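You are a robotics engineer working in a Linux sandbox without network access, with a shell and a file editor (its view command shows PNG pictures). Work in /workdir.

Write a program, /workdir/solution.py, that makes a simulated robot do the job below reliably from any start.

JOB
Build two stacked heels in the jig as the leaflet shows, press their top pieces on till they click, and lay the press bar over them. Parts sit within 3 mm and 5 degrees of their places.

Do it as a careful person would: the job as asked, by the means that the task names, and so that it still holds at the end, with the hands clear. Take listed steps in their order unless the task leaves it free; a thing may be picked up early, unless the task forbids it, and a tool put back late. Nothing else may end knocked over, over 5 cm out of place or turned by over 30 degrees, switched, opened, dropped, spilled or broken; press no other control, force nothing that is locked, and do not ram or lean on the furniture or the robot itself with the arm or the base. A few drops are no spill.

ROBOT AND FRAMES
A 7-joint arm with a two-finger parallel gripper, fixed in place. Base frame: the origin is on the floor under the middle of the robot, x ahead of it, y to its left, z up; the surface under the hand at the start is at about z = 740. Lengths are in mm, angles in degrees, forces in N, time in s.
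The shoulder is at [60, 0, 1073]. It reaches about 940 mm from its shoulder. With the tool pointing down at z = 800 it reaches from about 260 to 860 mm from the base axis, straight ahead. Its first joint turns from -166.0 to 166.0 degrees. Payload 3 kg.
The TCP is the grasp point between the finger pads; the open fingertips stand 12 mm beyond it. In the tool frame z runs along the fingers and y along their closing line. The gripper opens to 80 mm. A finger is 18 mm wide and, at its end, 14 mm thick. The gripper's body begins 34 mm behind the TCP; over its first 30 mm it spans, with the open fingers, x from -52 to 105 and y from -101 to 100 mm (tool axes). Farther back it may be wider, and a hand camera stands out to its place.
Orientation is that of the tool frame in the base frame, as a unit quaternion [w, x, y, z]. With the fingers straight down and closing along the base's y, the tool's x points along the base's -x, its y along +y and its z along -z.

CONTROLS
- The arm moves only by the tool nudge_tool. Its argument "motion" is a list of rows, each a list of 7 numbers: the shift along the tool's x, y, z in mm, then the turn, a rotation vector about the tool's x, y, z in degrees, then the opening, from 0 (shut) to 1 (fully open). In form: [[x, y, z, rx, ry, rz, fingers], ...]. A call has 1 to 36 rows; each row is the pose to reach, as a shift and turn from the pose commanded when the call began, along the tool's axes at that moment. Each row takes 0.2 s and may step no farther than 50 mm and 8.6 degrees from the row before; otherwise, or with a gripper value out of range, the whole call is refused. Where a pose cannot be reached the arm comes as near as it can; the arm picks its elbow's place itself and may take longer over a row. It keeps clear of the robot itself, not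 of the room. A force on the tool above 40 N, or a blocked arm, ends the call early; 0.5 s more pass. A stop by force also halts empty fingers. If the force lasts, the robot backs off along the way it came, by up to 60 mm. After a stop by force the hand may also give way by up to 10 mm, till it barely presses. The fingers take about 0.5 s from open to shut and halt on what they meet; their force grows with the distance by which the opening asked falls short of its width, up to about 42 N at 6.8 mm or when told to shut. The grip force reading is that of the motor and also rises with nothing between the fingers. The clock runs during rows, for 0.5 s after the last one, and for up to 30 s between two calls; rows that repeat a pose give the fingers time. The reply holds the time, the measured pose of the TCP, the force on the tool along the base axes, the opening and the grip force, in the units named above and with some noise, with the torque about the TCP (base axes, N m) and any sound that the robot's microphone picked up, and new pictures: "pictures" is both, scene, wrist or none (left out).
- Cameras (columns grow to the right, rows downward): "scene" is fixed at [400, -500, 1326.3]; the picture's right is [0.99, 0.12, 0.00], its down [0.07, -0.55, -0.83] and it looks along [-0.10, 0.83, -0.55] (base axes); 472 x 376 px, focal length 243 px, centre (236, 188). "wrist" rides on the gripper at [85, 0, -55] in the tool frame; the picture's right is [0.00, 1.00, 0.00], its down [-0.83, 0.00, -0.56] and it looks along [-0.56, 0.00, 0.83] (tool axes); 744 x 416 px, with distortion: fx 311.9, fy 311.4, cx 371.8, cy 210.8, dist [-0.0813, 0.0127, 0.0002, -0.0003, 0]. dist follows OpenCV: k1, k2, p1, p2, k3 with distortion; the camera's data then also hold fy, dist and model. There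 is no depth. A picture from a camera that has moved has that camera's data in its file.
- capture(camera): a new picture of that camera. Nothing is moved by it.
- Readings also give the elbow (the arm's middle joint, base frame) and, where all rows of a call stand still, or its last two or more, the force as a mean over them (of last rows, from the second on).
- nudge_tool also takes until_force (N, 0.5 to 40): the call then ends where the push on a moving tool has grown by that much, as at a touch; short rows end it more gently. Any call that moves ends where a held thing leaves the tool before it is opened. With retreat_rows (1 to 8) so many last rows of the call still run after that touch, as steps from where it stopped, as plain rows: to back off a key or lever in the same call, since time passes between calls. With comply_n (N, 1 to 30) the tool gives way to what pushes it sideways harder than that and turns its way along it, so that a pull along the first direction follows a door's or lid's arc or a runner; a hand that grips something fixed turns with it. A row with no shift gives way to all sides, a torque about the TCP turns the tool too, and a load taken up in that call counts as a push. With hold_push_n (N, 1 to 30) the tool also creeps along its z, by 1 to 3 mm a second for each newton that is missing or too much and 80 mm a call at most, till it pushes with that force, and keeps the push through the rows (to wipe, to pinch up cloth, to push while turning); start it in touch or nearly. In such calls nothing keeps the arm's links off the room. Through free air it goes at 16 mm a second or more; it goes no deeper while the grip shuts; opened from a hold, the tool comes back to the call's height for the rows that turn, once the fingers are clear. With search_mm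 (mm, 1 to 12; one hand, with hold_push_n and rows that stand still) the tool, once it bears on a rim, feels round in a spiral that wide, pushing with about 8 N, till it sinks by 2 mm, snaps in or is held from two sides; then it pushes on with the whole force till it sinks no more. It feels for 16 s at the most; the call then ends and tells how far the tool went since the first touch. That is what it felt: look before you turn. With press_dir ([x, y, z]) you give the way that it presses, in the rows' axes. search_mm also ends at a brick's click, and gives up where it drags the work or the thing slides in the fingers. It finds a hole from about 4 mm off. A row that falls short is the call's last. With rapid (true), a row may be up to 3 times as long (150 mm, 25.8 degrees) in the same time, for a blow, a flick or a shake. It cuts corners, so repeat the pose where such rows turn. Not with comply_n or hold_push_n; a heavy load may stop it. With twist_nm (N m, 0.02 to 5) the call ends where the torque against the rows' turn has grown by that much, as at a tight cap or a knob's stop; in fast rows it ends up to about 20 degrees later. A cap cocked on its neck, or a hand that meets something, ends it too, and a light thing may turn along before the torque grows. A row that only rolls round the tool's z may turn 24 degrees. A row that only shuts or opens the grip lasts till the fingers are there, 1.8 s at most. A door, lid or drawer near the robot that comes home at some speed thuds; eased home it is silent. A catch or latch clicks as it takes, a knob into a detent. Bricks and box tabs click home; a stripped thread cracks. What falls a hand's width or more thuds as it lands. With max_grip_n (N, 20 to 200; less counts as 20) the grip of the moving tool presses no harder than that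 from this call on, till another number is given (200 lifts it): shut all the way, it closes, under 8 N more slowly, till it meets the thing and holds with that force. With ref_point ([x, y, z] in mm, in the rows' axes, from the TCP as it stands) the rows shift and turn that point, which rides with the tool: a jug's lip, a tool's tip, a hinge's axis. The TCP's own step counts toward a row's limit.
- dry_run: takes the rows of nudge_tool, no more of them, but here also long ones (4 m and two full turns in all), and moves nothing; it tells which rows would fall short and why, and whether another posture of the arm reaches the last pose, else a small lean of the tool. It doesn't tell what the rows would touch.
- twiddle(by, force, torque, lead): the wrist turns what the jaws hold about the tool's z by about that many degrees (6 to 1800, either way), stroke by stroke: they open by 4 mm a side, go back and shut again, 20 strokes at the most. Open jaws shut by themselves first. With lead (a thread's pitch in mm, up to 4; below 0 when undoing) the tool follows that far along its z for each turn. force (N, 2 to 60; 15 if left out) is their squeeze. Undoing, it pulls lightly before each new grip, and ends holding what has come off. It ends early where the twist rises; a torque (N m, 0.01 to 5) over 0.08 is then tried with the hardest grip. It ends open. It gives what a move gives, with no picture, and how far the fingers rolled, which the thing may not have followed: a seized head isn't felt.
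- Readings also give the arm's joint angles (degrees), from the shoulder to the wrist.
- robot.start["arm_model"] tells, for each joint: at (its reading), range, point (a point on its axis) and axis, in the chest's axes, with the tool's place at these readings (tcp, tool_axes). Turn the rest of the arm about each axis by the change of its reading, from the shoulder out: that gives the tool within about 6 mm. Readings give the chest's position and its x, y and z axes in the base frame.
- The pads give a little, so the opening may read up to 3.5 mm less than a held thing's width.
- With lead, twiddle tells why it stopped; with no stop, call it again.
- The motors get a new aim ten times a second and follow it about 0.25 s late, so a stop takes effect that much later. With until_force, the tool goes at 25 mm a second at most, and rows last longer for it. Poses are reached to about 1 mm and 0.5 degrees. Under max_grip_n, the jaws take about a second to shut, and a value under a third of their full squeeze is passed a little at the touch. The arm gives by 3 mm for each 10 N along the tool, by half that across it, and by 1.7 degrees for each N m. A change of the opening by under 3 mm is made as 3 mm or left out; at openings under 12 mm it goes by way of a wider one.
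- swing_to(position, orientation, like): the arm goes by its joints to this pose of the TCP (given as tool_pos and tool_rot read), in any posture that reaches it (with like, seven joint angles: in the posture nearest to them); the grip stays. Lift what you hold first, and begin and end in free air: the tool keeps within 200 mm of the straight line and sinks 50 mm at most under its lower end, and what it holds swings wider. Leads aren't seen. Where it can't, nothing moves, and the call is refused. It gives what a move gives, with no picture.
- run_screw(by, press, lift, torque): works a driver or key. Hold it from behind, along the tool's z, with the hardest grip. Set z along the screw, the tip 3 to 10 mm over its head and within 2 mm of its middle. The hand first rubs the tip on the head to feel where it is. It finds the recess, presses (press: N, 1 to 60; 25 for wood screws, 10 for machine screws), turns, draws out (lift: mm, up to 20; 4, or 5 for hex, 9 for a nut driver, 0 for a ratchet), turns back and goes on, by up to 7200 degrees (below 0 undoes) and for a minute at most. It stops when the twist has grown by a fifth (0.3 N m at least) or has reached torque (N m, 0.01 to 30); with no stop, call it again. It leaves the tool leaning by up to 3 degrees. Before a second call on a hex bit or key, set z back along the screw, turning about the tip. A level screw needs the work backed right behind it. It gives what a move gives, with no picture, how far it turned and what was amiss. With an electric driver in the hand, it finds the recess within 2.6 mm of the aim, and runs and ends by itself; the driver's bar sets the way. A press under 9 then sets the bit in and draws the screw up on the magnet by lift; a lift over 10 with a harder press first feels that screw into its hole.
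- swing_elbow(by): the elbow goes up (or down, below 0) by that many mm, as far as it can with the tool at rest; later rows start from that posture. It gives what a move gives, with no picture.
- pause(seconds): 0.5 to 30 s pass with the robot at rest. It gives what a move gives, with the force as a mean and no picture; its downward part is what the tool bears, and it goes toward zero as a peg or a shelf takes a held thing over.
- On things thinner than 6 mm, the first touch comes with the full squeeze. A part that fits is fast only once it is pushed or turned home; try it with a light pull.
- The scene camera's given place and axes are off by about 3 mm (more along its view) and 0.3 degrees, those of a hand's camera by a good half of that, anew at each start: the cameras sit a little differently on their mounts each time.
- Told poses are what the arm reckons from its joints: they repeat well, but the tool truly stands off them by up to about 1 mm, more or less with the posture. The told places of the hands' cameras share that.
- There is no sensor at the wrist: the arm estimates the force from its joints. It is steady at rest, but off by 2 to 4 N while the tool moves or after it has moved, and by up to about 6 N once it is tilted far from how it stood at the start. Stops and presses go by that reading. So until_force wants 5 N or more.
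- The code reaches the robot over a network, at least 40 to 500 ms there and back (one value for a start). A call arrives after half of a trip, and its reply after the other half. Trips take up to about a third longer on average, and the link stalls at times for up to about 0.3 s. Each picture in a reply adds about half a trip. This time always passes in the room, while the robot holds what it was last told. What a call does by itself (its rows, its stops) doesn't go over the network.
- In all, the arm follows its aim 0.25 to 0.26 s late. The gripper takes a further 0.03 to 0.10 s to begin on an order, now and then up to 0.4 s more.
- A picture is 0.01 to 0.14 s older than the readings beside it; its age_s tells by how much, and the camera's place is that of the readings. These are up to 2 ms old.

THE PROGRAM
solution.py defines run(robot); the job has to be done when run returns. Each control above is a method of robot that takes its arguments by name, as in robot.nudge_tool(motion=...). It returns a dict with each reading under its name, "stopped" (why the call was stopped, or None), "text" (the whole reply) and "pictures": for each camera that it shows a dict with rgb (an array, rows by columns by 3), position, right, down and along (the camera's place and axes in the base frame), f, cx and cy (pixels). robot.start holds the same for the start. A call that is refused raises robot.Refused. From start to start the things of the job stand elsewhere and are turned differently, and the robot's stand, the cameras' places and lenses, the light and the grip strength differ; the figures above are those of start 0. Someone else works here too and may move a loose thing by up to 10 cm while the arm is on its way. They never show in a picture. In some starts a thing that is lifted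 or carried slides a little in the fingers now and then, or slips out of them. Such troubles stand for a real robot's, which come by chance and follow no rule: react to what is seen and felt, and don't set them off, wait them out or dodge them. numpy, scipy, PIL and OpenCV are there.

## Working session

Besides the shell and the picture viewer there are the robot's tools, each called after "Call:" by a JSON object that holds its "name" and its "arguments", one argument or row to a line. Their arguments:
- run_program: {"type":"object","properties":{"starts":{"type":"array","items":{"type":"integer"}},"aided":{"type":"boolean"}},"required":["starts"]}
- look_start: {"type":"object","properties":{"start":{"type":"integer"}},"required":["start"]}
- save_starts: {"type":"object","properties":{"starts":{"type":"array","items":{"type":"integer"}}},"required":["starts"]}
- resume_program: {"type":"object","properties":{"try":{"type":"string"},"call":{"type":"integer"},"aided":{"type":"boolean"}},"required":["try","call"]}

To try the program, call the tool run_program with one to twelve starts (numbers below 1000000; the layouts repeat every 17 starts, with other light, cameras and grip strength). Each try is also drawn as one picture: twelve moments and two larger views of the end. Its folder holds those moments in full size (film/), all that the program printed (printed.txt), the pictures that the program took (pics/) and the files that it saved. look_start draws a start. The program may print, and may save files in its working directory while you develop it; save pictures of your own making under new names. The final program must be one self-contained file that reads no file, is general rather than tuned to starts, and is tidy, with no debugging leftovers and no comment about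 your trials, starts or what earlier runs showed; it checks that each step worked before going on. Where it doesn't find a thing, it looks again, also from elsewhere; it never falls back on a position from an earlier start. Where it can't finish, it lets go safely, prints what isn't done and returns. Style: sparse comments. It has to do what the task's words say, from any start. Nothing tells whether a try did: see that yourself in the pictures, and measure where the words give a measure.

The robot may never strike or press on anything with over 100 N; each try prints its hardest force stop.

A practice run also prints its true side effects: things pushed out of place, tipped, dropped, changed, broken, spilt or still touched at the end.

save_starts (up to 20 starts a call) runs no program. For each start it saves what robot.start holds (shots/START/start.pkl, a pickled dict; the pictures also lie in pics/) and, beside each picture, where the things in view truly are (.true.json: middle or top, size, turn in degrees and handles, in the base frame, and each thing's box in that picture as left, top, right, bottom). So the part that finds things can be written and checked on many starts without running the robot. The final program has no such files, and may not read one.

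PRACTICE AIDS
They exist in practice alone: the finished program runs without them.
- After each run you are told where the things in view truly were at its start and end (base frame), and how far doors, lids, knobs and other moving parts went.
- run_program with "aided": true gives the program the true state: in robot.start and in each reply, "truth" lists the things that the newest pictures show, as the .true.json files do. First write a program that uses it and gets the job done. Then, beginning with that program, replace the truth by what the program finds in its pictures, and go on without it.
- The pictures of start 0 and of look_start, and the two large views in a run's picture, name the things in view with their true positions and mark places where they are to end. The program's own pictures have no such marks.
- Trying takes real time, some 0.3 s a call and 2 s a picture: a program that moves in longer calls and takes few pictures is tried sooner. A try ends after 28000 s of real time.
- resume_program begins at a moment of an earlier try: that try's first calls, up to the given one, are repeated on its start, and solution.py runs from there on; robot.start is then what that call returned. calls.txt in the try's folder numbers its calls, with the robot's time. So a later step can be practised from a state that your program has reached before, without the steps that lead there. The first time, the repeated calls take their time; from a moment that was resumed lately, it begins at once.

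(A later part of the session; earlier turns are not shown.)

```bash
cd /workdir && cat src/a_geom.py src/b_vision.py
```

```text
"""Build two stacked heels in the jig and lay the press bar over them.

Millimetres, degrees and newtons; poses are 4 x 4 matrices. A part's frame sits on its
underside, midway between its holes or pins, with x through them and y toward the round
end. The jig's frame sits on the bench, midway between the posts.
"""
import contextlib
import functools
import itertools
import math

import cv2
import numpy as np
from numpy.linalg import inv, norm
from scipy import ndimage
from scipy.optimize import least_squares, linear_sum_assignment
from scipy.spatial.transform import Rotation

BENCH = 740.0
FLAT, PIN_X, PIN_TOP = 17.9, 9.0, 66.0
BASE_TOP, PLATE_TOP, POCKET_X, POST_X, POST_TOP = 12.0, 16.0, 58.0, 125.0, 111.0
SHOULDER = np.array([60.0, 0.0, 1073.0])
FULL_GAP, FINGERTIP, PALM = 80.0, 12.0, 34.0


class Trouble(Exception):
    """A step did not work."""


# ---------------------------------------------------------------- geometry

def shift(x=0.0, y=0.0, z=0.0):
    pose = np.eye(4)
    pose[:3, 3] = x, y, z
    return pose


def turn(x=0.0, y=0.0, z=0.0):
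    pose = np.eye(4)
    pose[:3, :3] = cv2.Rodrigues(np.radians([x, y, z]))[0]
    return pose


def offset(six):
    return shift(*six[:3]) @ turn(*six[3:])


def between(a, b):
    """Shift and rotation vector from pose a to pose b, in a's axes."""
    step = inv(a) @ b
    return np.r_[step[:3, 3], Rotation.from_matrix(step[:3, :3]).as_rotvec(degrees=True)]


def apply(pose, points):
    return np.asarray(points, float) @ pose[:3, :3].T + pose[:3, 3]


def wrap(angle, middle=0.0):
    return (angle - middle + 180) % 360 - 180 + middle


def heading(vector):
    return math.degrees(math.atan2(vector[1], vector[0]))


def tilt(pose):
    return math.degrees(math.acos(np.clip(pose[2, 2], -1, 1)))


def level(place, yaw):
    return shift(*place) @ turn(z=yaw)


def at_height(pose, z):
    return shift(z=z - pose[2, 3]) @ pose


def polar(place):
    away = place[:2] - SHOULDER[:2]
    return norm(away), heading(away)


def around(radius, azimuth, z):
    angle = math.radians(azimuth)
    return np.array([SHOULDER[0] + radius * math.cos(angle), SHOULDER[1] + radius * math.sin(angle), z])


def hand(place, yaw, lean=0.0):
    """Tool pointing down, its camera looking along yaw and its tips leaning that way."""
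    return level(place, yaw) @ turn(y=180 - lean)


def corners(*spans):
    return np.array(list(itertools.product(*spans)), float)


def disc(size):
    return cv2.getStructuringElement(cv2.MORPH_ELLIPSE, (size, size))


# ---------------------------------------------------------------- models

def straight(a, b, count, trim=3.0):
    """Outline points with outward normals along a counter-clockwise side."""
    a, b = np.array(a, float), np.array(b, float)
    way = (b - a) / norm(b - a)
    return np.c_[np.linspace(a + trim * way, b - trim * way, count), np.tile([way[1], -way[0]], (count, 1))]


def arc(middle, radius, sweep, count):
    angle = np.radians(sweep * (np.arange(count) + 0.5) / count)
    normal = np.c_[np.cos(angle), np.sin(angle)]
    return np.c_[middle + radius * normal, normal]


def dee(width, length, flat=FLAT):
    x, y = width / 2, length - flat - width / 2
    return np.vstack([straight((-x, -flat), (x, -flat), 16), straight((x, -flat), (x, y + 2), 8),
                      arc((0, y), x, 180, 26), straight((-x, y + 2), (-x, -flat), 8)])


def oblong(x, front, back, long_count, short_count):
    return np.vstack([straight((-x, front), (x, front), long_count), straight((x, front), (x, back), short_count),
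                      straight((x, back), (-x, back), long_count), straight((-x, back), (-x, front), short_count)])


def cutouts(outline, x):
    inward = outline * [1, 1, -1, -1]
    return np.vstack([inward - [x, 0, 0, 0], inward + [x, 0, 0, 0]])


def rim(outline, z, darker):
    """Edge rows: point, normal, and whether the picture must get darker along the normal."""
    ones = np.ones(len(outline))
    return np.c_[outline[:, :2], z * ones, outline[:, 2:], 0 * ones, darker * ones]


class Shape:
    """A flat part. Its colour is log red/blue, log green/blue and log green, less the bench's."""

    def __init__(self, name, width, length, thick, colour, bevels, outline=None, holes=None, pins=()):
        self.name, self.width, self.length, self.thick = name, width, length, thick
        self.flip = shift(z=thick) @ turn(y=180)
        self.colour, self.foot, self.brow = np.array(colour), bevels[0], thick - bevels[1]
        self.outline = dee(width, length) if outline is None else outline
        self.holes = np.zeros((0, 4)) if holes is None else holes
        front = self.outline[:, 1].min()
        self.middle = np.array([0, front + length / 2, thick])
        ring = np.vstack([self.outline[:, :2], [[-width / 2, front], [width / 2, front]]])
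        self.solid = np.vstack([np.c_[ring, np.full(len(ring), z)] for z in (0, thick)])
        self.solids = [self.solid] + [corners((x - 3, x + 3), (-3, 3), (thick, PIN_TOP)) for x in pins]
        self.filled = np.vstack([self.solid * [scale, scale, 1] for scale in (1, 0.5)])
        self.search = (18, np.arange(0, 360, 6)) if outline is None else (100, np.arange(0, 180, 1.5))

    def edges(self, eye, focal):
        if eye[2] < 0:
            return self.edges(eye * [1, 1, -1] + [0, 0, self.thick], focal) * [1, 1, -1, 1, 1, 1, 1] + np.eye(7)[2] * self.thick
        sight = eye - np.c_[self.outline[:, :2], np.full(len(self.outline), self.thick)]
        wall = focal * self.thick * np.sum(sight[:, :2] * self.outline[:, 2:], 1) / np.sum(sight ** 2, 1)
        if len(self.holes):
            top, foot = np.full(len(wall), True), (wall > 5) & (self is not PLATE)
        else:
            top, foot = (wall <= 0) | (wall > 5), wall > 0
        darker = (wall > 1.5) | (self is PLATE)
        return np.vstack([rim(self.outline[top], self.brow, darker[top]),
                          rim(self.outline[foot], self.foot, False), rim(self.holes, self.thick, True)])


def lift(name, width, colour):
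    return Shape(name + " lift", width, width + 1.9, 9.0, colour, (1.1, 0), holes=cutouts(arc((0, 0), 2.9, 360, 10), PIN_X))


SEAT = Shape("heel seat", 58.0, 60.0, 14.0, (0.46, 0.21, -0.33), (1.3, 0.7), pins=(-PIN_X, PIN_X))
LIFTS = [lift("brown", 54.8, (1.04, 0.45, -0.48)), lift("tan", 51.3, (0.84, 0.46, 0.21)),
         lift("red", 47.8, (1.33, 0.23, -0.77)), lift("cream", 44.3, (0.57, 0.30, 0.38)),
         lift("green", 40.8, (0.35, 0.51, -0.25))]
TOP = Shape("top piece", 37.5, 38.7, 10.0, (0.35, 0.13, -0.86), (0.75, 0))
BAR = Shape("press bar", 280.0, 26.0, 16.0, (1.8, 1.35, 0.18), (1.1, 0), oblong(140, -13, 13, 28, 10),
            cutouts(arc((0, 0), 4.7, 360, 12), POST_X))
PLATE = Shape("jig", 210.0, 92.0, PLATE_TOP, (0.38, 0.15, 0.1), (0, 0), oblong(105, -34.1, 57.8, 40, 18),
              cutouts(dee(59.2, 61.4, 19), POCKET_X))
LAYERS = [SEAT, *LIFTS, TOP]
KINDS = [*LAYERS, BAR]
JIG_BASE = corners((-145, 145), (-59, 70), (0, BASE_TOP))
BACKDROP = [(0, 0, 0), (0, 0, -0.5), (0.27, 0.09, -0.3), (0.36, 0.14, 0.2)]


def finger_boxes(gap):
    inner = gap / 2
    return [box for side in (-1, 1) for box in (
        ((-9, 9), (side * inner, side * (inner + 14)), (-9, FINGERTIP)),
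        ((-10, 10), (side * (inner + 7), side * (inner + 21)), (-16, -5)),
        ((-11, 11), (side * (inner + 11), side * (inner + 28)), (-PALM, -14)))]


# ---------------------------------------------------------------- vision

class View:
    """A picture from the hand's camera; mount is that camera's offset from its told place."""

    def __init__(self, picture, tool, gap, mount):
        self.tool, self.told = tool, shift(*picture["position"])
        self.told[:3, :3] = Rotation.from_matrix(
            np.transpose([picture["right"], picture["down"], picture["along"]])).as_matrix()
        self.pose = self.told @ mount
        self.focal = picture["f"]
        self.lens = np.array([[picture["f"], 0, picture["cx"]],
                              [0, picture.get("fy", picture["f"]), picture["cy"]], [0, 0, 1]])
        self.dist = np.array(picture.get("dist", np.zeros(5)), float)
        self.image = cv2.GaussianBlur(np.asarray(picture["rgb"], np.float32), (0, 0), 0.6)
        red, green, blue = cv2.split(np.log(cv2.GaussianBlur(self.image, (0, 0), 1) + 8))
        tint = np.dstack([red - blue, green - blue, green])
        bluish = tint[..., 0] < min(-0.3, np.percentile(tint[..., 0], 10) + 0.15)
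        bench = np.median(tint[bluish], 0) if bluish.any() else np.median(tint, (0, 1))
        self.tint = tint - bench
        self.bench = norm(self.tint[..., :2], axis=2) < 0.16
        self.blind = self.cover([apply(tool, corners(*box)) for box in finger_boxes(gap)], 8)
        self.blind[:5] = self.blind[-5:] = self.blind[:, :5] = self.blind[:, -5:] = True

    def project(self, points):
        local = (points - self.pose[:3, 3]) @ self.pose[:3, :3]
        depth = np.maximum(local[..., 2], 1)
        x, y = np.clip(local[..., 0] / depth, -3, 3), np.clip(local[..., 1] / depth, -3, 3)
        k1, k2, p1, p2, k3 = self.dist
        r = x * x + y * y
        gain = 1 + r * (k1 + r * (k2 + r * k3))
        bent = np.stack([x * gain + 2 * p1 * x * y + p2 * (r + 2 * x * x),
                         y * gain + 2 * p2 * x * y + p1 * (r + 2 * y * y)], -1)
        return bent * self.lens.diagonal()[:2] + self.lens[:2, 2]

    def ground(self, pixels, z):
        flat = cv2.undistortPoints(np.reshape(pixels, (-1, 1, 2)).astype(float), self.lens, self.dist)[:, 0]
        rays = np.c_[flat, np.ones(len(flat))] @ self.pose[:3, :3].T
        return self.pose[:3, 3] + rays * (z - self.pose[2, 3]) / np.minimum(rays[:, 2:], -0.01)

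    def cover(self, solids, margin=2):
        mask = np.zeros(self.image.shape[:2], np.uint8)
        for solid in solids:
            hull = cv2.convexHull(np.round(self.project(solid)).astype(np.int32))
            cv2.fillConvexPoly(mask, hull, 1)
            cv2.polylines(mask, [hull], True, 1, 2 * margin + 1)
        return mask > 0

    def read(self, layer, pixels, outside=0, how=cv2.INTER_NEAREST):
        grid = pixels.astype(np.float32).reshape(len(pixels), -1, 2)
        source = layer.view(np.uint8) if layer.dtype == bool else layer
        values = cv2.remap(source, grid, None, how, borderValue=outside)
        return values.reshape(pixels.shape[:-1] + layer.shape[2:]).astype(layer.dtype)

    def shows(self, pixels):
        return ~self.read(self.blind, pixels, 1)

    def kinds(self):
        """For each pixel, the number of the kind of part whose colour it has."""
        colours = [kind.colour for kind in KINDS] + BACKDROP
        return np.where(self.blind, -1, np.argmin([colour_gap(self.tint, colour) for colour in colours], 0))

    def edges(self, shape, pose):
        return shape.edges(apply(inv(pose), self.pose[:3, 3]), self.focal)


class Trace:
    """The picture's edges within some pixels of where a shape's edges should be."""

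    def __init__(self, view, shape, pose, reach):
        edges = view.edges(shape, pose)
        points, outward = edges[:, :3], edges[:, 3:6]
        pixels = view.project(apply(pose, points))
        along = view.project(apply(pose, points + 0.1 * np.cross([0, 0, 1], outward))) - pixels
        along /= norm(along, axis=1, keepdims=True) + 1e-9
        across = along[:, ::-1] * [-1, 1]
        steps = np.arange(-reach - 2, reach + 2.01, 0.25)
        line = pixels[:, None] + across[:, None] * steps[:, None]
        profile = sum(view.read(view.image, line + side * along[:, None], how=cv2.INTER_CUBIC) for side in (-1.2, 0, 1.2))
        slope = ndimage.gaussian_filter1d(profile, 3, axis=1, order=1) * 4 / 3
        strength = np.where(edges[:, 6:] > 0, np.maximum(-slope.sum(2), 0) / 1.7, norm(slope, axis=2))
        before, here, after = strength[:, 7:-9], strength[:, 8:-8], strength[:, 9:-7]
        peaks = (here >= before) & (here > after) & (here > 2.5)
        score = peaks * np.sqrt(here) * (1 - 0.6 * (steps[8:-8] / reach) ** 2)
        best = np.arange(len(edges)), score.argmax(1)
        bend = np.minimum(before[best] - 2 * here[best] + after[best], -1e-6)
        found = steps[8:-8][best[1]] + 0.125 * (before[best] - after[best]) / bend
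        shown = view.shows(pixels)
        keep = shown & peaks[best]
        self.view, self.shown, self.total = view, shown.sum(), len(edges)
        self.points, self.across = points[keep], across[keep]
        self.pixels = (pixels + across * found[:, None])[keep]

    def misses(self, pose):
        return np.sum((self.view.project(apply(pose, self.points)) - self.pixels) * self.across, 1)


class Fit:
    """A pose refined on the pictures' edges; slack is how far each of its six values may be off."""

    def __init__(self, views, shape, guess, slack=(5, 5, 0.1, 0.05, 0.05, 8), reaches=(4, 2.5, 1.5)):
        def misses(values):
            pose = guess @ offset(values * slack)
            return np.concatenate([trace.misses(pose) for trace in traces])

        change, unit = np.zeros(6), np.eye(6)
        for reach in reaches:
            traces = [Trace(view, shape, guess @ offset(change * slack), reach) for view in views]
            for _ in range(4):
                miss = misses(change)
                rate = np.stack([misses(change + 1e-3 * way) - miss for way in unit], 1) * 1e3
                weighted = rate.T / (1 + (miss / (0.3 * reach)) ** 2)
                change -= np.linalg.solve(weighted @ rate + unit, weighted @ miss + change)
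        self.views, self.shape, self.change = views, shape, change * slack
        self.pose = guess @ offset(self.change)
        self.middle = apply(self.pose, shape.middle)
        self.range = norm(self.middle - views[0].pose[:3, 3])
        shown = sum(trace.shown for trace in traces)
        self.seen = shown / sum(trace.total for trace in traces)
        self.support = np.sum(abs(misses(change)) < 0.7) / max(shown, 1)


def match(view, shape, guess, radius, yaws, cell=1.5):
    """The turn about its middle and the shift in its plane that best put a shape on the picture's edges."""
    span = int(radius / cell)
    half = int(0.75 * max(shape.width, shape.length) / cell) + span + 12
    axis = cell * np.arange(-half, half + 1)
    frame = guess @ shift(*shape.middle)
    pixels = view.project(apply(frame, np.dstack([*np.meshgrid(axis, axis), np.zeros((len(axis),) * 2)])))
    plan = np.log(view.read(view.image, pixels, how=cv2.INTER_LINEAR) + 20)
    shown = ndimage.binary_erosion(view.shows(pixels))
    by_y, by_x = np.gradient(plan, axis=(0, 1))
    slopes = np.array([norm(by_x * math.cos(a) + by_y * math.sin(a), axis=2) for a in np.arange(12) * math.pi / 12])
    maps = np.maximum(slopes - np.roll(slopes, 6, 0), 0) / (slopes + 0.06) * shown
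    maps = ndimage.gaussian_filter(maps, (0, 0.7, 0.7))
    windows = np.lib.stride_tricks.sliding_window_view(maps, (2 * span + 1,) * 2, (1, 2))
    eye, results = apply(inv(frame), view.pose[:3, 3]), []
    for yaw in yaws:
        spun = turn(z=yaw) @ shift(*-shape.middle)
        edges = view.edges(shape, frame @ spun)
        points = apply(spun, edges[:, :3])
        flat = eye[:2] + (points[:, :2] - eye[:2]) * eye[2] / (eye[2] - points[:, 2:])
        column, row = np.clip(np.round(flat / cell).astype(int) + half - span, 0, 2 * (half - span)).T
        way = np.round((np.degrees(np.arctan2(edges[:, 4], edges[:, 3])) + yaw) / 15).astype(int) % 12
        score = windows[way, row, column].mean(0)
        y, x = np.unravel_index(score.argmax(), score.shape)
        results.append((score.max(), frame @ shift((x - span) * cell, (y - span) * cell) @ spun))
    return max(results, key=lambda result: result[0])[1]


def colour_gap(tint, colour):
    return norm((tint - np.float32(colour)) * np.float32([1, 1, 0.4]), axis=-1)


def has_colour(view, shape, pose):
    if shape is BAR:  # it glares, and nothing else has its outline
        return True
    face = np.c_[shape.outline[:, :2], np.full(len(shape.outline), shape.thick)]
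    pixels = view.project(apply(pose, np.vstack([shape.middle + k * (face - shape.middle) for k in (0.4, 0.75)])))
    pixels = pixels[view.shows(pixels)]
    if len(pixels) < 10:
        return False
    tint = np.median(view.read(view.tint, pixels), 0)
    rivals = [kind.colour for kind in KINDS] + BACKDROP[:2]
    return colour_gap(tint, shape.colour) < min(colour_gap(tint, rival) for rival in rivals) + 0.1


def patches(view, mask, z, least, most):
    """Middles of the mask's patches whose area at height z lies within the limits."""
    solid = cv2.morphologyEx(mask.astype(np.uint8), cv2.MORPH_OPEN, np.ones((5, 5), np.uint8))
    for contour in cv2.findContours(solid, cv2.RETR_EXTERNAL, cv2.CHAIN_APPROX_SIMPLE)[0]:
        moments = cv2.moments(view.ground(contour, z)[:, :2].astype(np.float32))
        if least < moments["m00"] < most:
            middle = np.array([moments["m10"], moments["m01"]]) / moments["m00"]
            if 200 < polar(middle)[0] < 1050:
                yield middle


def find_parts(view, bench, skip):
    """The parts that lie flat on the bench, outside the mask."""
    for index, shape in enumerate(KINDS):
        area = shape.width * shape.length
        for middle in patches(view, (view.kinds == index) & ~skip, bench + shape.thick, 0.3 * area, 2.2 * area):
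            guess = shift(*middle - shape.middle[:2], bench)
            if norm(guess[:3, 3] - view.pose[:3, 3]) > 1.9 * (view.pose[2, 3] - bench):
                continue
            fit = Fit([view], shape, match(view, shape, guess, *shape.search))
            brim = rim(shape.outline, shape.thick, False)
            beside = view.project(apply(fit.pose, np.vstack([brim[:, :3] + k * brim[:, 3:6] for k in (10, 20)])))
            on_bench = view.read(view.bench, beside).mean() > 0.2
            if fit.support > 0.6 and fit.seen > 0.75 and on_bench and has_colour(view, shape, fit.pose):
                yield fit


def spots(views, shape, middle, reach, known):
    """Points near the middle where all views show a patch of the shape's colour, the likeliest first."""
    steps = np.linspace(-reach, reach, 81)
    space = middle + np.stack(np.meshgrid(steps, steps, np.arange(6, 112, 4)), -1).reshape(81, -1, 3)
    score, points = 0, space.reshape(-1, 3)
    for view in views:
        mask = np.float32((view.kinds == KINDS.index(shape)) & ~view.cover(known))
        blob = cv2.GaussianBlur(mask, (0, 0), shape.width / 5) - cv2.GaussianBlur(mask, (0, 0), 0.6 * shape.width)
        score = score + view.read(blob, view.project(space)).ravel()
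    while score.max() > 0.05 * len(views):
        point = points[score.argmax()]
        score[norm((points - point)[:, :2], axis=1) < 45] = 0
        yield point


def loose_fits(views, shape, point):
    """Fits of a part near the point, begun from all tilts."""
    for angle, count in ((0, 1), (16, 6), (34, 10), (52, 14), (70, 18), (88, 20)):
        for way in np.arange(count) * 360 / count:
            guess = level(point, way) @ turn(x=angle) @ shift(0, -shape.middle[1], -shape.thick / 2)
            view = min(views, key=lambda view: slant(view, guess))
            if slant(view, guess) < 72:
                rough = Fit([view], shape, match(view, shape, guess, *shape.search), (4, 4, 4, 6, 6, 8))
                fit = Fit(views, shape, rough.pose, (6, 6, 6, 8, 8, 8), (9, 6, 4, 2.5, 1.5))
                if fit.seen > 0.5 and sum(has_colour(view, shape, fit.pose) for view in views) > 1:
                    yield fit


def slant(view, pose):
    eye = apply(inv(pose), view.pose[:3, 3])
    return heading((eye[2], norm(eye[:2])))


def contrast(view, pose, points, aside):
    """How much darker the points are than the picture to either side of them."""
    left, here, right = (np.log(view.read(view.image, view.project(apply(pose @ shift(x), points))) + 8)
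                         for x in (-aside, 0, aside))
    return np.minimum(left, right) - here, here - np.maximum(left, right)


def true_side(fit):
    """The fitted pose or its flipped twin, whichever has the pins or the blind holes where they show."""
    shape, poses = fit.shape, (fit.pose, fit.pose @ fit.shape.flip)
    if shape is TOP:
        view, facing = min(itertools.product(fit.views, poses), key=lambda pair: slant(*pair))
        holes = corners((-PIN_X, PIN_X), (-1, 0, 1), (shape.thick,))
        return facing @ shape.flip if contrast(view, facing, holes, 5.5)[0].mean() > 0.15 else facing
    if shape is SEAT and tilt(fit.pose) > 40:
        pins = corners((-PIN_X, PIN_X), (0,), range(25, 60, 2))
        return max(poses, key=lambda pose: sum(np.maximum(*contrast(view, pose, pins, 6)).mean() for view in fit.views))
    return min(poses, key=tilt)


def find_jig(view):
    grey = (norm(view.tint[..., :2] - PLATE.colour[:2], axis=2) < 0.2) & ~view.bench & ~view.blind
    for middle in patches(view, grey, BENCH + BASE_TOP, 22000, 60000):
        guess = match(view, PLATE, shift(*middle - PLATE.middle[:2], BENCH), 50, np.arange(0, 360, 2), 2.5)
        fit = Fit([view], PLATE, guess, (8, 8, 8, 0.1, 0.1, 5), (6, 4, 2.5, 1.5))
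        if fit.support > 0.6 and fit.seen > 0.75:
            return fit
    return None


def calibrate(views, jig):
    """The camera's offset on its mount and the jig's pose, from views of the jig from several sides."""
    slack = np.array([2, 2, 2, 0.15, 0.15, 0.15, 20, 20, 20, 0.05, 0.05, 5])
    values = np.zeros(12)

    def aim(trial):
        for view in views:
            view.pose = view.told @ offset(trial[:6])
        return jig @ offset(trial[6:])

    def misses(trial):
        pose = aim(trial)
        return np.concatenate([trace.misses(pose) for trace in traces])

    aim(values)
    fits = [Fit([view], PLATE, match(view, PLATE, jig, 14, (-1, 0, 1)), (5, 5, 5, 0.3, 0.3, 2), (6, 4, 2)) for view in views]
    traces = [Trace(view, PLATE, fit.pose, 1.5) for view, fit in zip(views, fits) if fit.support > 0.55 and fit.seen > 0.5]
    if len(traces) < 3:
        raise Trouble("the jig was not seen well enough")
    for scale in (5, 1, 0.5, 0.5):
        weight = 1 / np.sqrt(1 + (misses(values) / scale) ** 2)
        values = least_squares(lambda trial: np.r_[0.5 * weight * misses(trial), trial / slack], values).x
    return offset(values[:6]), aim(values)
```

```bash
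cd /workdir && cat src/c_arm.py src/d_site.py
```

```text
# ---------------------------------------------------------------- arm

class Arm:
    def __init__(self, robot):
        self.robot, self.mount, self.opening, self.clicks = robot, np.eye(4), FULL_GAP, 0
        self.note(robot.start)
        model, chest = robot.start["arm_model"], np.array(robot.start["chest position"])
        self.zero, self.limits = np.array(model["at"]), np.array(model["range"])
        self.pivots, self.axes = np.array(model["point"]) + chest, np.array(model["axis"])
        self.home = self.pose

    def note(self, reply):
        w, x, y, z = reply["tool_rot"]
        self.reply, self.pose = reply, shift(*reply["tool_pos"])
        self.pose[:3, :3] = Rotation.from_quat([x, y, z, w]).as_matrix()
        self.gap = reply["finger_gap"]
        self.clicks += "snap" in reply["text"] or "click" in reply["text"]

    def order(self, control, **arguments):
        try:
            self.note(control(**arguments))
        except self.robot.Refused as refusal:
            raise Trouble(f"the robot refused a move: {refusal}") from refusal

    def move(self, *goals, step=40.0, settle=0, opening=None, **options):
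        """Goes through the poses in rows of that step; tells whether it got to the end."""
        if opening is not None:
            self.opening = min(opening, FULL_GAP)
        poses, last = [], self.pose
        for goal in goals:
            way = between(last, goal)
            count = max(1, math.ceil(max(norm(way[:3]) / step, norm(way[3:]) / 7.5)))
            poses += [last @ offset(way * (i + 1) / count) for i in range(count)]
            last = goal
        poses += [last] * settle
        now, later = poses[:36], poses[36:]
        rows = [[float(value) for value in (*between(self.pose, pose), self.opening / FULL_GAP)] for pose in now]
        self.order(self.robot.nudge_tool, motion=rows, **options)
        if self.reply["stopped"] or "out of reach" in self.reply["text"]:
            return False
        return self.move(*later, step=step, **options) if later else True

    def jaws(self, opening):
        self.move(settle=4, opening=opening)

    def look(self):
        self.move(settle=1, pictures="wrist")
        return View(self.reply["pictures"]["wrist"], self.pose, self.gap, self.mount)

    def raise_elbow(self):
        """Brings the elbow back over the hand, in steps so small that the tool stays put."""
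        upright = self.posture(self.pose, 2)
        place = {"position": self.reply["tool_pos"], "orientation": self.reply["tool_rot"]}
        for allowed in (20, 10, 10, 10, 10) if upright is not None else ():
            joints = np.array(self.reply["joint angles"])
            off = abs(upright - joints).max()
            if off < allowed:
                break
            with contextlib.suppress(Trouble):
                self.order(self.robot.swing_to, **place, like=(joints + (upright - joints) * min(1, 22 / off)).tolist())

    def chain(self, joints):
        carried, pivots, axes = np.eye(4), [], []
        for pivot, axis, angle in zip(self.pivots, self.axes, joints - self.zero):
            pivots.append(apply(carried, pivot))
            axes.append(carried[:3, :3] @ axis)
            carried = carried @ shift(*pivot) @ turn(*axis * angle) @ shift(*-pivot)
        return carried @ self.home, np.array(pivots), np.array(axes)

    def posture(self, goal, spare):
        """The joint angles for that tool pose with the elbow up, or None if it is out of reach."""
        if too_far(goal):
            return None
        joints = np.array([polar(goal[:3, 3])[1], 40, 0, 95, 0, 45, -twist(goal)], float)
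        for _ in range(40):
            tool, pivots, axes = self.chain(joints)
            miss = between(tool, goal)
            if norm(miss) < 0.3:
                break
            miss = np.r_[tool[:3, :3] @ miss[:3], 200 * tool[:3, :3] @ np.radians(miss[3:])]
            rate = np.c_[np.cross(axes, tool[:3, 3] - pivots), 200 * axes]
            rate[2] = 0
            change = np.degrees(rate @ np.linalg.solve(rate.T @ rate + 50 * np.eye(6), miss))
            joints += change * min(1, 15 / abs(change).max())
        else:
            return None
        if np.any(joints < self.limits[:, 0] + spare) or np.any(joints > self.limits[:, 1] - spare):
            return None
        return joints

    def forearm(self, joints):
        _, pivots, axes = self.chain(joints)
        sheet = corners(np.arange(-260, 61, 8), np.arange(-62, 131, 8))
        return pivots[5] + sheet @ axes[4:6] - [0, 0, 58]


def too_far(tool):
    to_flange = tool[:3, 3] - 207 * tool[:3, 2] - SHOULDER
    along = to_flange @ tool[:3, 2]
    return math.hypot(along, norm(to_flange - along * tool[:3, 2]) - 88) > 715.5


def within_reach(tool):
    inward = (SHOULDER - around(3, polar(tool[:3, 3])[1], 0))[:2]
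    while too_far(tool):
        tool = shift(*inward) @ tool
    return tool


def twist(tool):
    """The hand's yaw from the outward direction, unwrapped to the wrist's range."""
    return wrap(heading(tool[:3, 1]) - 90 - polar(tool[:3, 3])[1], 45)


def sweep(start, goal):
    """Tool poses from start to goal, going round the robot and the way the wrist can turn."""
    ends = []
    for tool in (start, goal):
        radius, azimuth = polar(tool[:3, 3])
        upright = hand(tool[:3, 3], azimuth + twist(tool))
        ends.append(np.r_[radius, azimuth, tool[2, 3], twist(tool), between(upright, tool)[3:]])
    way = ends[1] - ends[0]
    length = math.hypot(way[0], math.radians(way[1]) * max(ends[0][0], ends[1][0]), way[2])
    count = 1 + int(max(length / 32, (abs(way[1] + way[3]) + norm(way[4:])) / 7.2))
    return [within_reach(hand(around(*at[:3]), at[1] + at[3]) @ turn(*at[4:])) for at in np.linspace(*ends, count + 1)[1:]]


def box_points(box, spacing, margin):
    spans = [np.linspace(min(span) - margin, max(span) + margin, int((np.ptp(span) + 2 * margin) / spacing) + 2) for span in box]
    points = np.stack(np.meshgrid(*spans), -1).reshape(-1, 3)
    return points[np.any((points == points.min(0)) | (points == points.max(0)), 1)]


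BODY = np.vstack([box_points(box, 7, 3) for box in (
    ((-21, 21), (-101, 101), (-60, -PALM)), ((-27, 27), (-102, 102), (-110, -60)),
    ((-52, -20), (-18, 18), (-84, -38)), ((75, 113), (-15, 15), (-86, -48)), ((25, 80), (-7, 7), (-100, -68)),
    ((-45, 45), (-100, 100), (-150, -106)), ((-48, 48), (-48, 48), (-215, -150)))])


@functools.lru_cache
def finger_points(gap, margin):
    points = np.vstack([box_points(box, 3.5, margin) for box in finger_boxes(gap)])
    return np.c_[np.clip(points[:, 0], -11, 11) * np.where(points[:, 2] > 5, 9 / (9 + margin), 1),
                 points[:, 1], np.minimum(points[:, 2], FINGERTIP)]


# ---------------------------------------------------------------- the bench and what stands on it

class Part:
    def __init__(self, shape):
        self.shape, self.pose, self.range = shape, np.eye(4), math.inf
        self.placed = self.lost = False

    @property
    def middle(self):
        return apply(self.pose, self.shape.middle)

    def solids(self):
        return [apply(self.pose, solid) for solid in self.shape.solids]


class Site:
    """What is known of the bench, with its obstacles as a map of heights."""
    CELL, SIZE = 2.0, 1200

    def __init__(self, jig):
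        self.jig, self.bench, self.parts, self.leaflet = jig, jig[2, 3], [], None
        axis = (np.arange(0, self.SIZE, 2) + 0.5 - self.SIZE // 2) * self.CELL
        self.plane = np.dstack([*np.meshgrid(axis, axis), np.full((len(axis),) * 2, self.bench)])
        self.bare, self.seen, self.known = np.zeros((3, len(axis), len(axis)), bool)
        self.free = np.zeros((self.SIZE,) * 2, bool)
        self.fixed, self.clutter = np.full((2, self.SIZE, self.SIZE), self.bench, np.float32)
        posts = [corners((x - 5, x + 5), (-5, 5), (POST_TOP,)) for x in (-POST_X, POST_X)]
        bolts = [corners((x - 7, x + 7), (y - 7, y + 7), (PLATE_TOP,)) for x in (-133, 133) for y in (-47, 58)]
        for solid in (JIG_BASE, corners((-105, 105), (-34, 58), (PLATE_TOP,)), *posts, *bolts):
            self.stamp(self.fixed, apply(jig, solid))

    def home(self, shape, side):
        return self.jig @ shift(side * POCKET_X, 0, BASE_TOP + sum(kind.thick for kind in KINDS[:KINDS.index(shape)]))

    def cells(self, points):
        return np.clip(np.round(points[..., :2] / self.CELL).astype(np.int32) + self.SIZE // 2, 0, self.SIZE - 1)

    def at(self, layer, points):
        cells = self.cells(points)
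        return layer[cells[..., 1], cells[..., 0]]

    def stamp(self, heights, solid):
        hull = cv2.convexHull(self.cells(solid))
        x, y, width, height = cv2.boundingRect(hull)
        inside = cv2.fillConvexPoly(np.zeros((height, width), np.uint8), hull - [x, y], 1)
        window = heights[y:y + height, x:x + width]
        np.maximum(window, inside * solid[:, 2].max(), out=window)

    def heights(self, without=None):
        heights = np.maximum(self.fixed, self.clutter)
        for part in self.parts:
            if part is not without:
                for solid in part.solids():
                    self.stamp(heights, solid)
        return heights

    def clearance(self, heights, points):
        return np.min(points[:, 2] - self.at(heights, points))

    def map_bench(self, views):
        for view in views:
            pixels = view.project(self.plane)
            shown = view.shows(pixels) & (norm(self.plane - view.pose[:3, 3], axis=2) < 750)
            self.seen |= shown
            self.bare |= ndimage.binary_opening(shown & view.read(view.bench, pixels), iterations=2)
        self.leaflet = self.find_leaflet()

    def find_leaflet(self):
        """The pose of the leaflet's foot: a straight edge behind the jig, with bare bench before and beside it."""
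        grid = np.dstack([*np.meshgrid(np.arange(-560, 560, 4), np.arange(100, 500, 4)), np.zeros((100, 280))])
        pattern = np.zeros((16, 115), np.float32)
        pattern[:4], pattern[4:, :5], pattern[4:, -5:], pattern[4:, 5:-5] = 1, 1, 1, -0.5
        bareness, results = 2 * np.float32(self.bare) - self.seen, []
        for yaw in range(-20, 21):
            frame = self.jig @ turn(z=yaw)
            column, row = np.moveaxis(self.cells(apply(frame, grid)) // 2, 2, 0)
            score = cv2.matchTemplate(bareness[row, column], pattern, cv2.TM_CCORR)
            y, x = np.unravel_index(score.argmax(), score.shape)
            results.append((score.max() / abs(pattern).sum(), frame @ shift(*grid[y + 4, x + 57] - [0, 2, 0])))
        score, pose = max(results, key=lambda result: result[0])
        return pose if score > 0.7 else None

    def behind_leaflet(self, point):
        if self.leaflet is None:
            return False
        x, y, _ = apply(inv(self.leaflet), point)
        return y > 0 and abs(x) < 215

    def map_clutter(self):
        """Whatever hides the bench in all views and is no known thing counts as a tall obstacle."""
        self.clutter[:] = self.bench
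        labels = ndimage.label(self.bare)[0]
        largest = labels == 1 + np.bincount(labels.ravel())[1:].argmax()
        hull = cv2.convexHull(np.argwhere(largest)[:, ::-1])
        top = self.seen & (cv2.fillConvexPoly(np.zeros(labels.shape, np.uint8), hull, 1) > 0)
        self.known |= ndimage.binary_dilation(self.at(self.heights(), self.plane) > self.bench + 1, iterations=3)
        heights = 130.0 * ndimage.binary_opening(top & ~self.bare & ~self.known, np.ones((7, 7)))
        if self.leaflet is None:
            heights[apply(inv(self.jig), self.plane)[..., 1] > 130] *= 2
        else:
            x, y, _ = np.moveaxis(apply(inv(self.leaflet), self.plane), 2, 0)
            under = (abs(x) < 220) & (y > -12) & (y < 210)
            heights[under] = np.clip(16 + 1.65 * y[under], 0, 270)
        self.clutter[:] = self.bench + np.kron(heights, np.ones((2, 2)))
        self.free = np.kron(ndimage.binary_erosion(top, iterations=8), np.ones((2, 2))) > 0

    def observe(self, views):
        """Updates the loose parts from the views; returns those that they show."""
        fixtures = [apply(self.jig, JIG_BASE)] + [part.solids()[0] for part in self.parts if part.placed]
        fits = [fit for view in views for fit in find_parts(view, self.bench, view.cover(fixtures))]
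        groups = []
        for fit in sorted(fits, key=lambda fit: fit.range / fit.support):
            if not self.behind_leaflet(fit.middle):
                same = [group for group in groups if norm(group[0].middle - fit.middle) < 15]
                (same[0] if same else groups).append(fit if same else [fit])
        groups.sort(key=lambda group: -sum(fit.support for fit in group))
        found = []
        for shape in KINDS:
            old = [part for part in self.parts if part.shape is shape and not part.placed]
            new = [group[0] for group in groups if group[0].shape is shape][:len(old) + self.missing(shape)]
            gaps = np.reshape([norm(fit.middle - part.middle) for fit in new for part in old], (len(new), len(old)))
            pairs = dict(zip(*linear_sum_assignment(np.sqrt(gaps))))
            for i, fit in enumerate(new):
                part, gap = (old[pairs[i]], gaps[i, pairs[i]]) if i in pairs else (None, math.inf)
                if gap > 25 and self.missing(shape):
                    part = Part(shape)
                    self.parts.append(part)
                elif not part or (gap > 160 and not part.lost):
                    continue
                if part.lost or gap > 4 or fit.range < max(1.2 * part.range, 330):
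                    self.update(part, fit)
                found.append(part)
        return found

    def update(self, part, fit):
        pose = true_side(fit)
        reversed_bar = part.shape is BAR and pose[:3, 0] @ self.jig[:3, 0] < 0
        part.pose, part.range, part.lost = pose @ turn(z=180 * reversed_bar), fit.range, False

    def has_room(self, part, pose):
        """Whether the part could be there without being in the jig or in another part."""
        core = apply(pose, part.shape.solid * [0.7, 0.7, 1])
        return self.clearance(self.fixed, core) > -4 and all(
            norm(core.mean(0) - apply(other.pose, other.shape.solid * [0.7, 0.7, 1]).mean(0)) > 6
            for other in self.parts if other is not part)

    def lies_flat(self, shape, pose):
        return any(tilt(side) < 3 and abs(side[2, 3] - self.bench) < 2.5 for side in (pose, pose @ shape.flip))

    def missing(self, shape):
        return (1 if shape is BAR else 2) - sum(part.shape is shape for part in self.parts)


# ---------------------------------------------------------------- grips

class Grip:
    """The tool's pose in a part's frame. With no width, the shut fingertips rest on the part to draw it along."""

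    def __init__(self, tool, width, cost, play=12.0, final=False):
        self.tool, self.final = tool, final
        self.width, self.opening = width, min(width + play, FULL_GAP)
        self.cost = cost + (12 - play) + (0 if final else 100)


def tip_height(lean, above):
    return above + FINGERTIP * math.cos(math.radians(lean)) + 9 * abs(math.sin(math.radians(lean)))


def fitting_grips(shape, side):
    """Grips with which the hand clears the posts in the jig: jaws across it, the camera toward its middle."""
    yaw = 0 if side > 0 else 180
    if shape is SEAT:
        return [Grip(hand((-side * PIN_X, 0, PIN_TOP - PALM + 6), yaw), 5, 0, final=True)]
    yaws = (0, 180) if shape is BAR else (yaw,)
    place = (0, shape.middle[1], tip_height(0, 2))
    return [Grip(hand(place, yaw), shape.length, 0, play, final=True) for yaw in yaws for play in (12, 6)]


LEANS = [0] + [way * lean for lean in (8, 16, 22, 27, 32, 37, 41, 45) for way in (1, -1)]


def rim_grips(shape):
    radius = shape.width / 2
    centre = np.array([0, shape.length - FLAT - radius])
    lines = [((x, shape.middle[1]), 0, shape.length, 2 * abs(x)) for x in (0, -4, 4)]
    lines += [((0, centre[1] - y), 90, shape.width, abs(y - 6)) for y in (-2, 6, 16)]
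    for x in (-radius, radius):
        to_corner = np.array([x, -FLAT]) - centre
        far = norm(to_corner) - 0.8
        lines.append((centre + to_corner / norm(to_corner) * (far - radius) / 2, heading(to_corner) - 90, far + radius, 22))
    if shape is BAR:
        lines = [((x, 0), 0, shape.length, abs(x) / 2) for x in range(-90, 91, 30)]
    # skew of the jaws, their play, the fingertips' height over the part's underside, and what that costs
    manners = ((0, 12, 1.5, 0), (0, 6, 1.5, 0), (-9, 12, 1.5, 15), (9, 12, 1.5, 15), (0, 10, shape.thick - 3.1, 70))
    for line, half_turn, lean, manner in itertools.product(lines, (0, 180), LEANS + [-60, 60, -75, 75, -90, 90], manners):
        (place, yaw, width, cost), (skew, play, above, extra) = line, manner
        tool = hand((*place, tip_height(lean, above)), yaw + half_turn + skew, lean)
        yield Grip(tool, width, cost + extra + 0.6 * abs(lean), play)


def pin_grips():
    lines = [(x, yaw, 5, abs(yaw) / 10) for x in (-PIN_X, PIN_X) for yaw in range(-30, 31, 10)] + [(0, 90, 2 * PIN_X + 5, 12)]
    for (x, yaw, width, cost), half_turn, lean in itertools.product(lines, (0, 180), LEANS):
        yield Grip(hand((x, 0, PIN_TOP - PALM + 7), yaw + half_turn, lean), width, cost + 0.6 * abs(lean))


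def face_grips(shape):
    """Grips on both faces of a part that stands on edge."""
    for yaw, play, half_turn in itertools.product(range(0, 360, 15), (12, 6), (0, 180)):
        tool = level((0, shape.middle[1], shape.thick / 2), yaw) @ turn(x=90) @ turn(z=half_turn)
        yield Grip(tool @ shift(z=2 - shape.width / 2), shape.thick, 75, play)


def turning_grips():
    """Grips from which an upturned top piece can be stood on one of its straight edges."""
    for place, yaw, width, cost in (((0, 9), -90, TOP.width, 0), ((-8, 1), 0, TOP.length, 5), ((8, 1), 180, TOP.length, 5)):
        yield Grip(TOP.flip @ hand((*place, tip_height(28, 1.5)), yaw, 28), width, cost)


def touches(shape):
    for yaw, lean in itertools.product(range(0, 360, 15), LEANS):
        tips = hand(shape.middle + [0, 16 * (shape is SEAT), 0], yaw, lean)
        yield Grip(tips @ shift(-9 * np.sign(lean), 0, -FINGERTIP), 0, 45 + 0.6 * abs(lean), 0)


@functools.cache
def fetching_grips(shape):
    """All other grips, to bring a part out of a tight or far place or to right it."""
    grips = [*rim_grips(shape), *touches(shape), *(pin_grips() if shape is SEAT else () if shape is BAR else face_grips(shape))]
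    if shape is TOP:
        grips += [Grip(TOP.flip @ grip.tool, grip.width, grip.cost - 70) for grip in rim_grips(TOP)] + [*turning_grips()]

    def clears_palm(grip):
        x, _, z = apply(inv(grip.tool), np.vstack([shape.filled, *shape.solids])).T
        return not np.any((z < 2 - PALM) & (x > -55) & (x < 115))

    return [grip for grip in grips if clears_palm(grip)]


def awkwardness(tool):
    return (180 - tilt(tool)) / 2 + 40 * abs(tool[2, 1])


def drawn_off(tool, distance):
    """The tool moved upward along its pads."""
    return shift(*distance * (np.array([0, 0, 1]) - tool[2, 1] * tool[:3, 1])) @ tool


def sits_at(pose, home):
    miss = between(home, pose)
    return norm(miss[:3]) < 2.8 and norm(miss[3:]) < 4.5


PROBES = {SEAT: ((0, -0.7), (0, -1.2), (0.7, -0.7), (-0.7, -0.7), (0, 0), (1.2, -1.2), (-1.2, -1.2), (0, 0.6)),
          BAR: ((0, 0), (3, 0), (-3, 0))}
```

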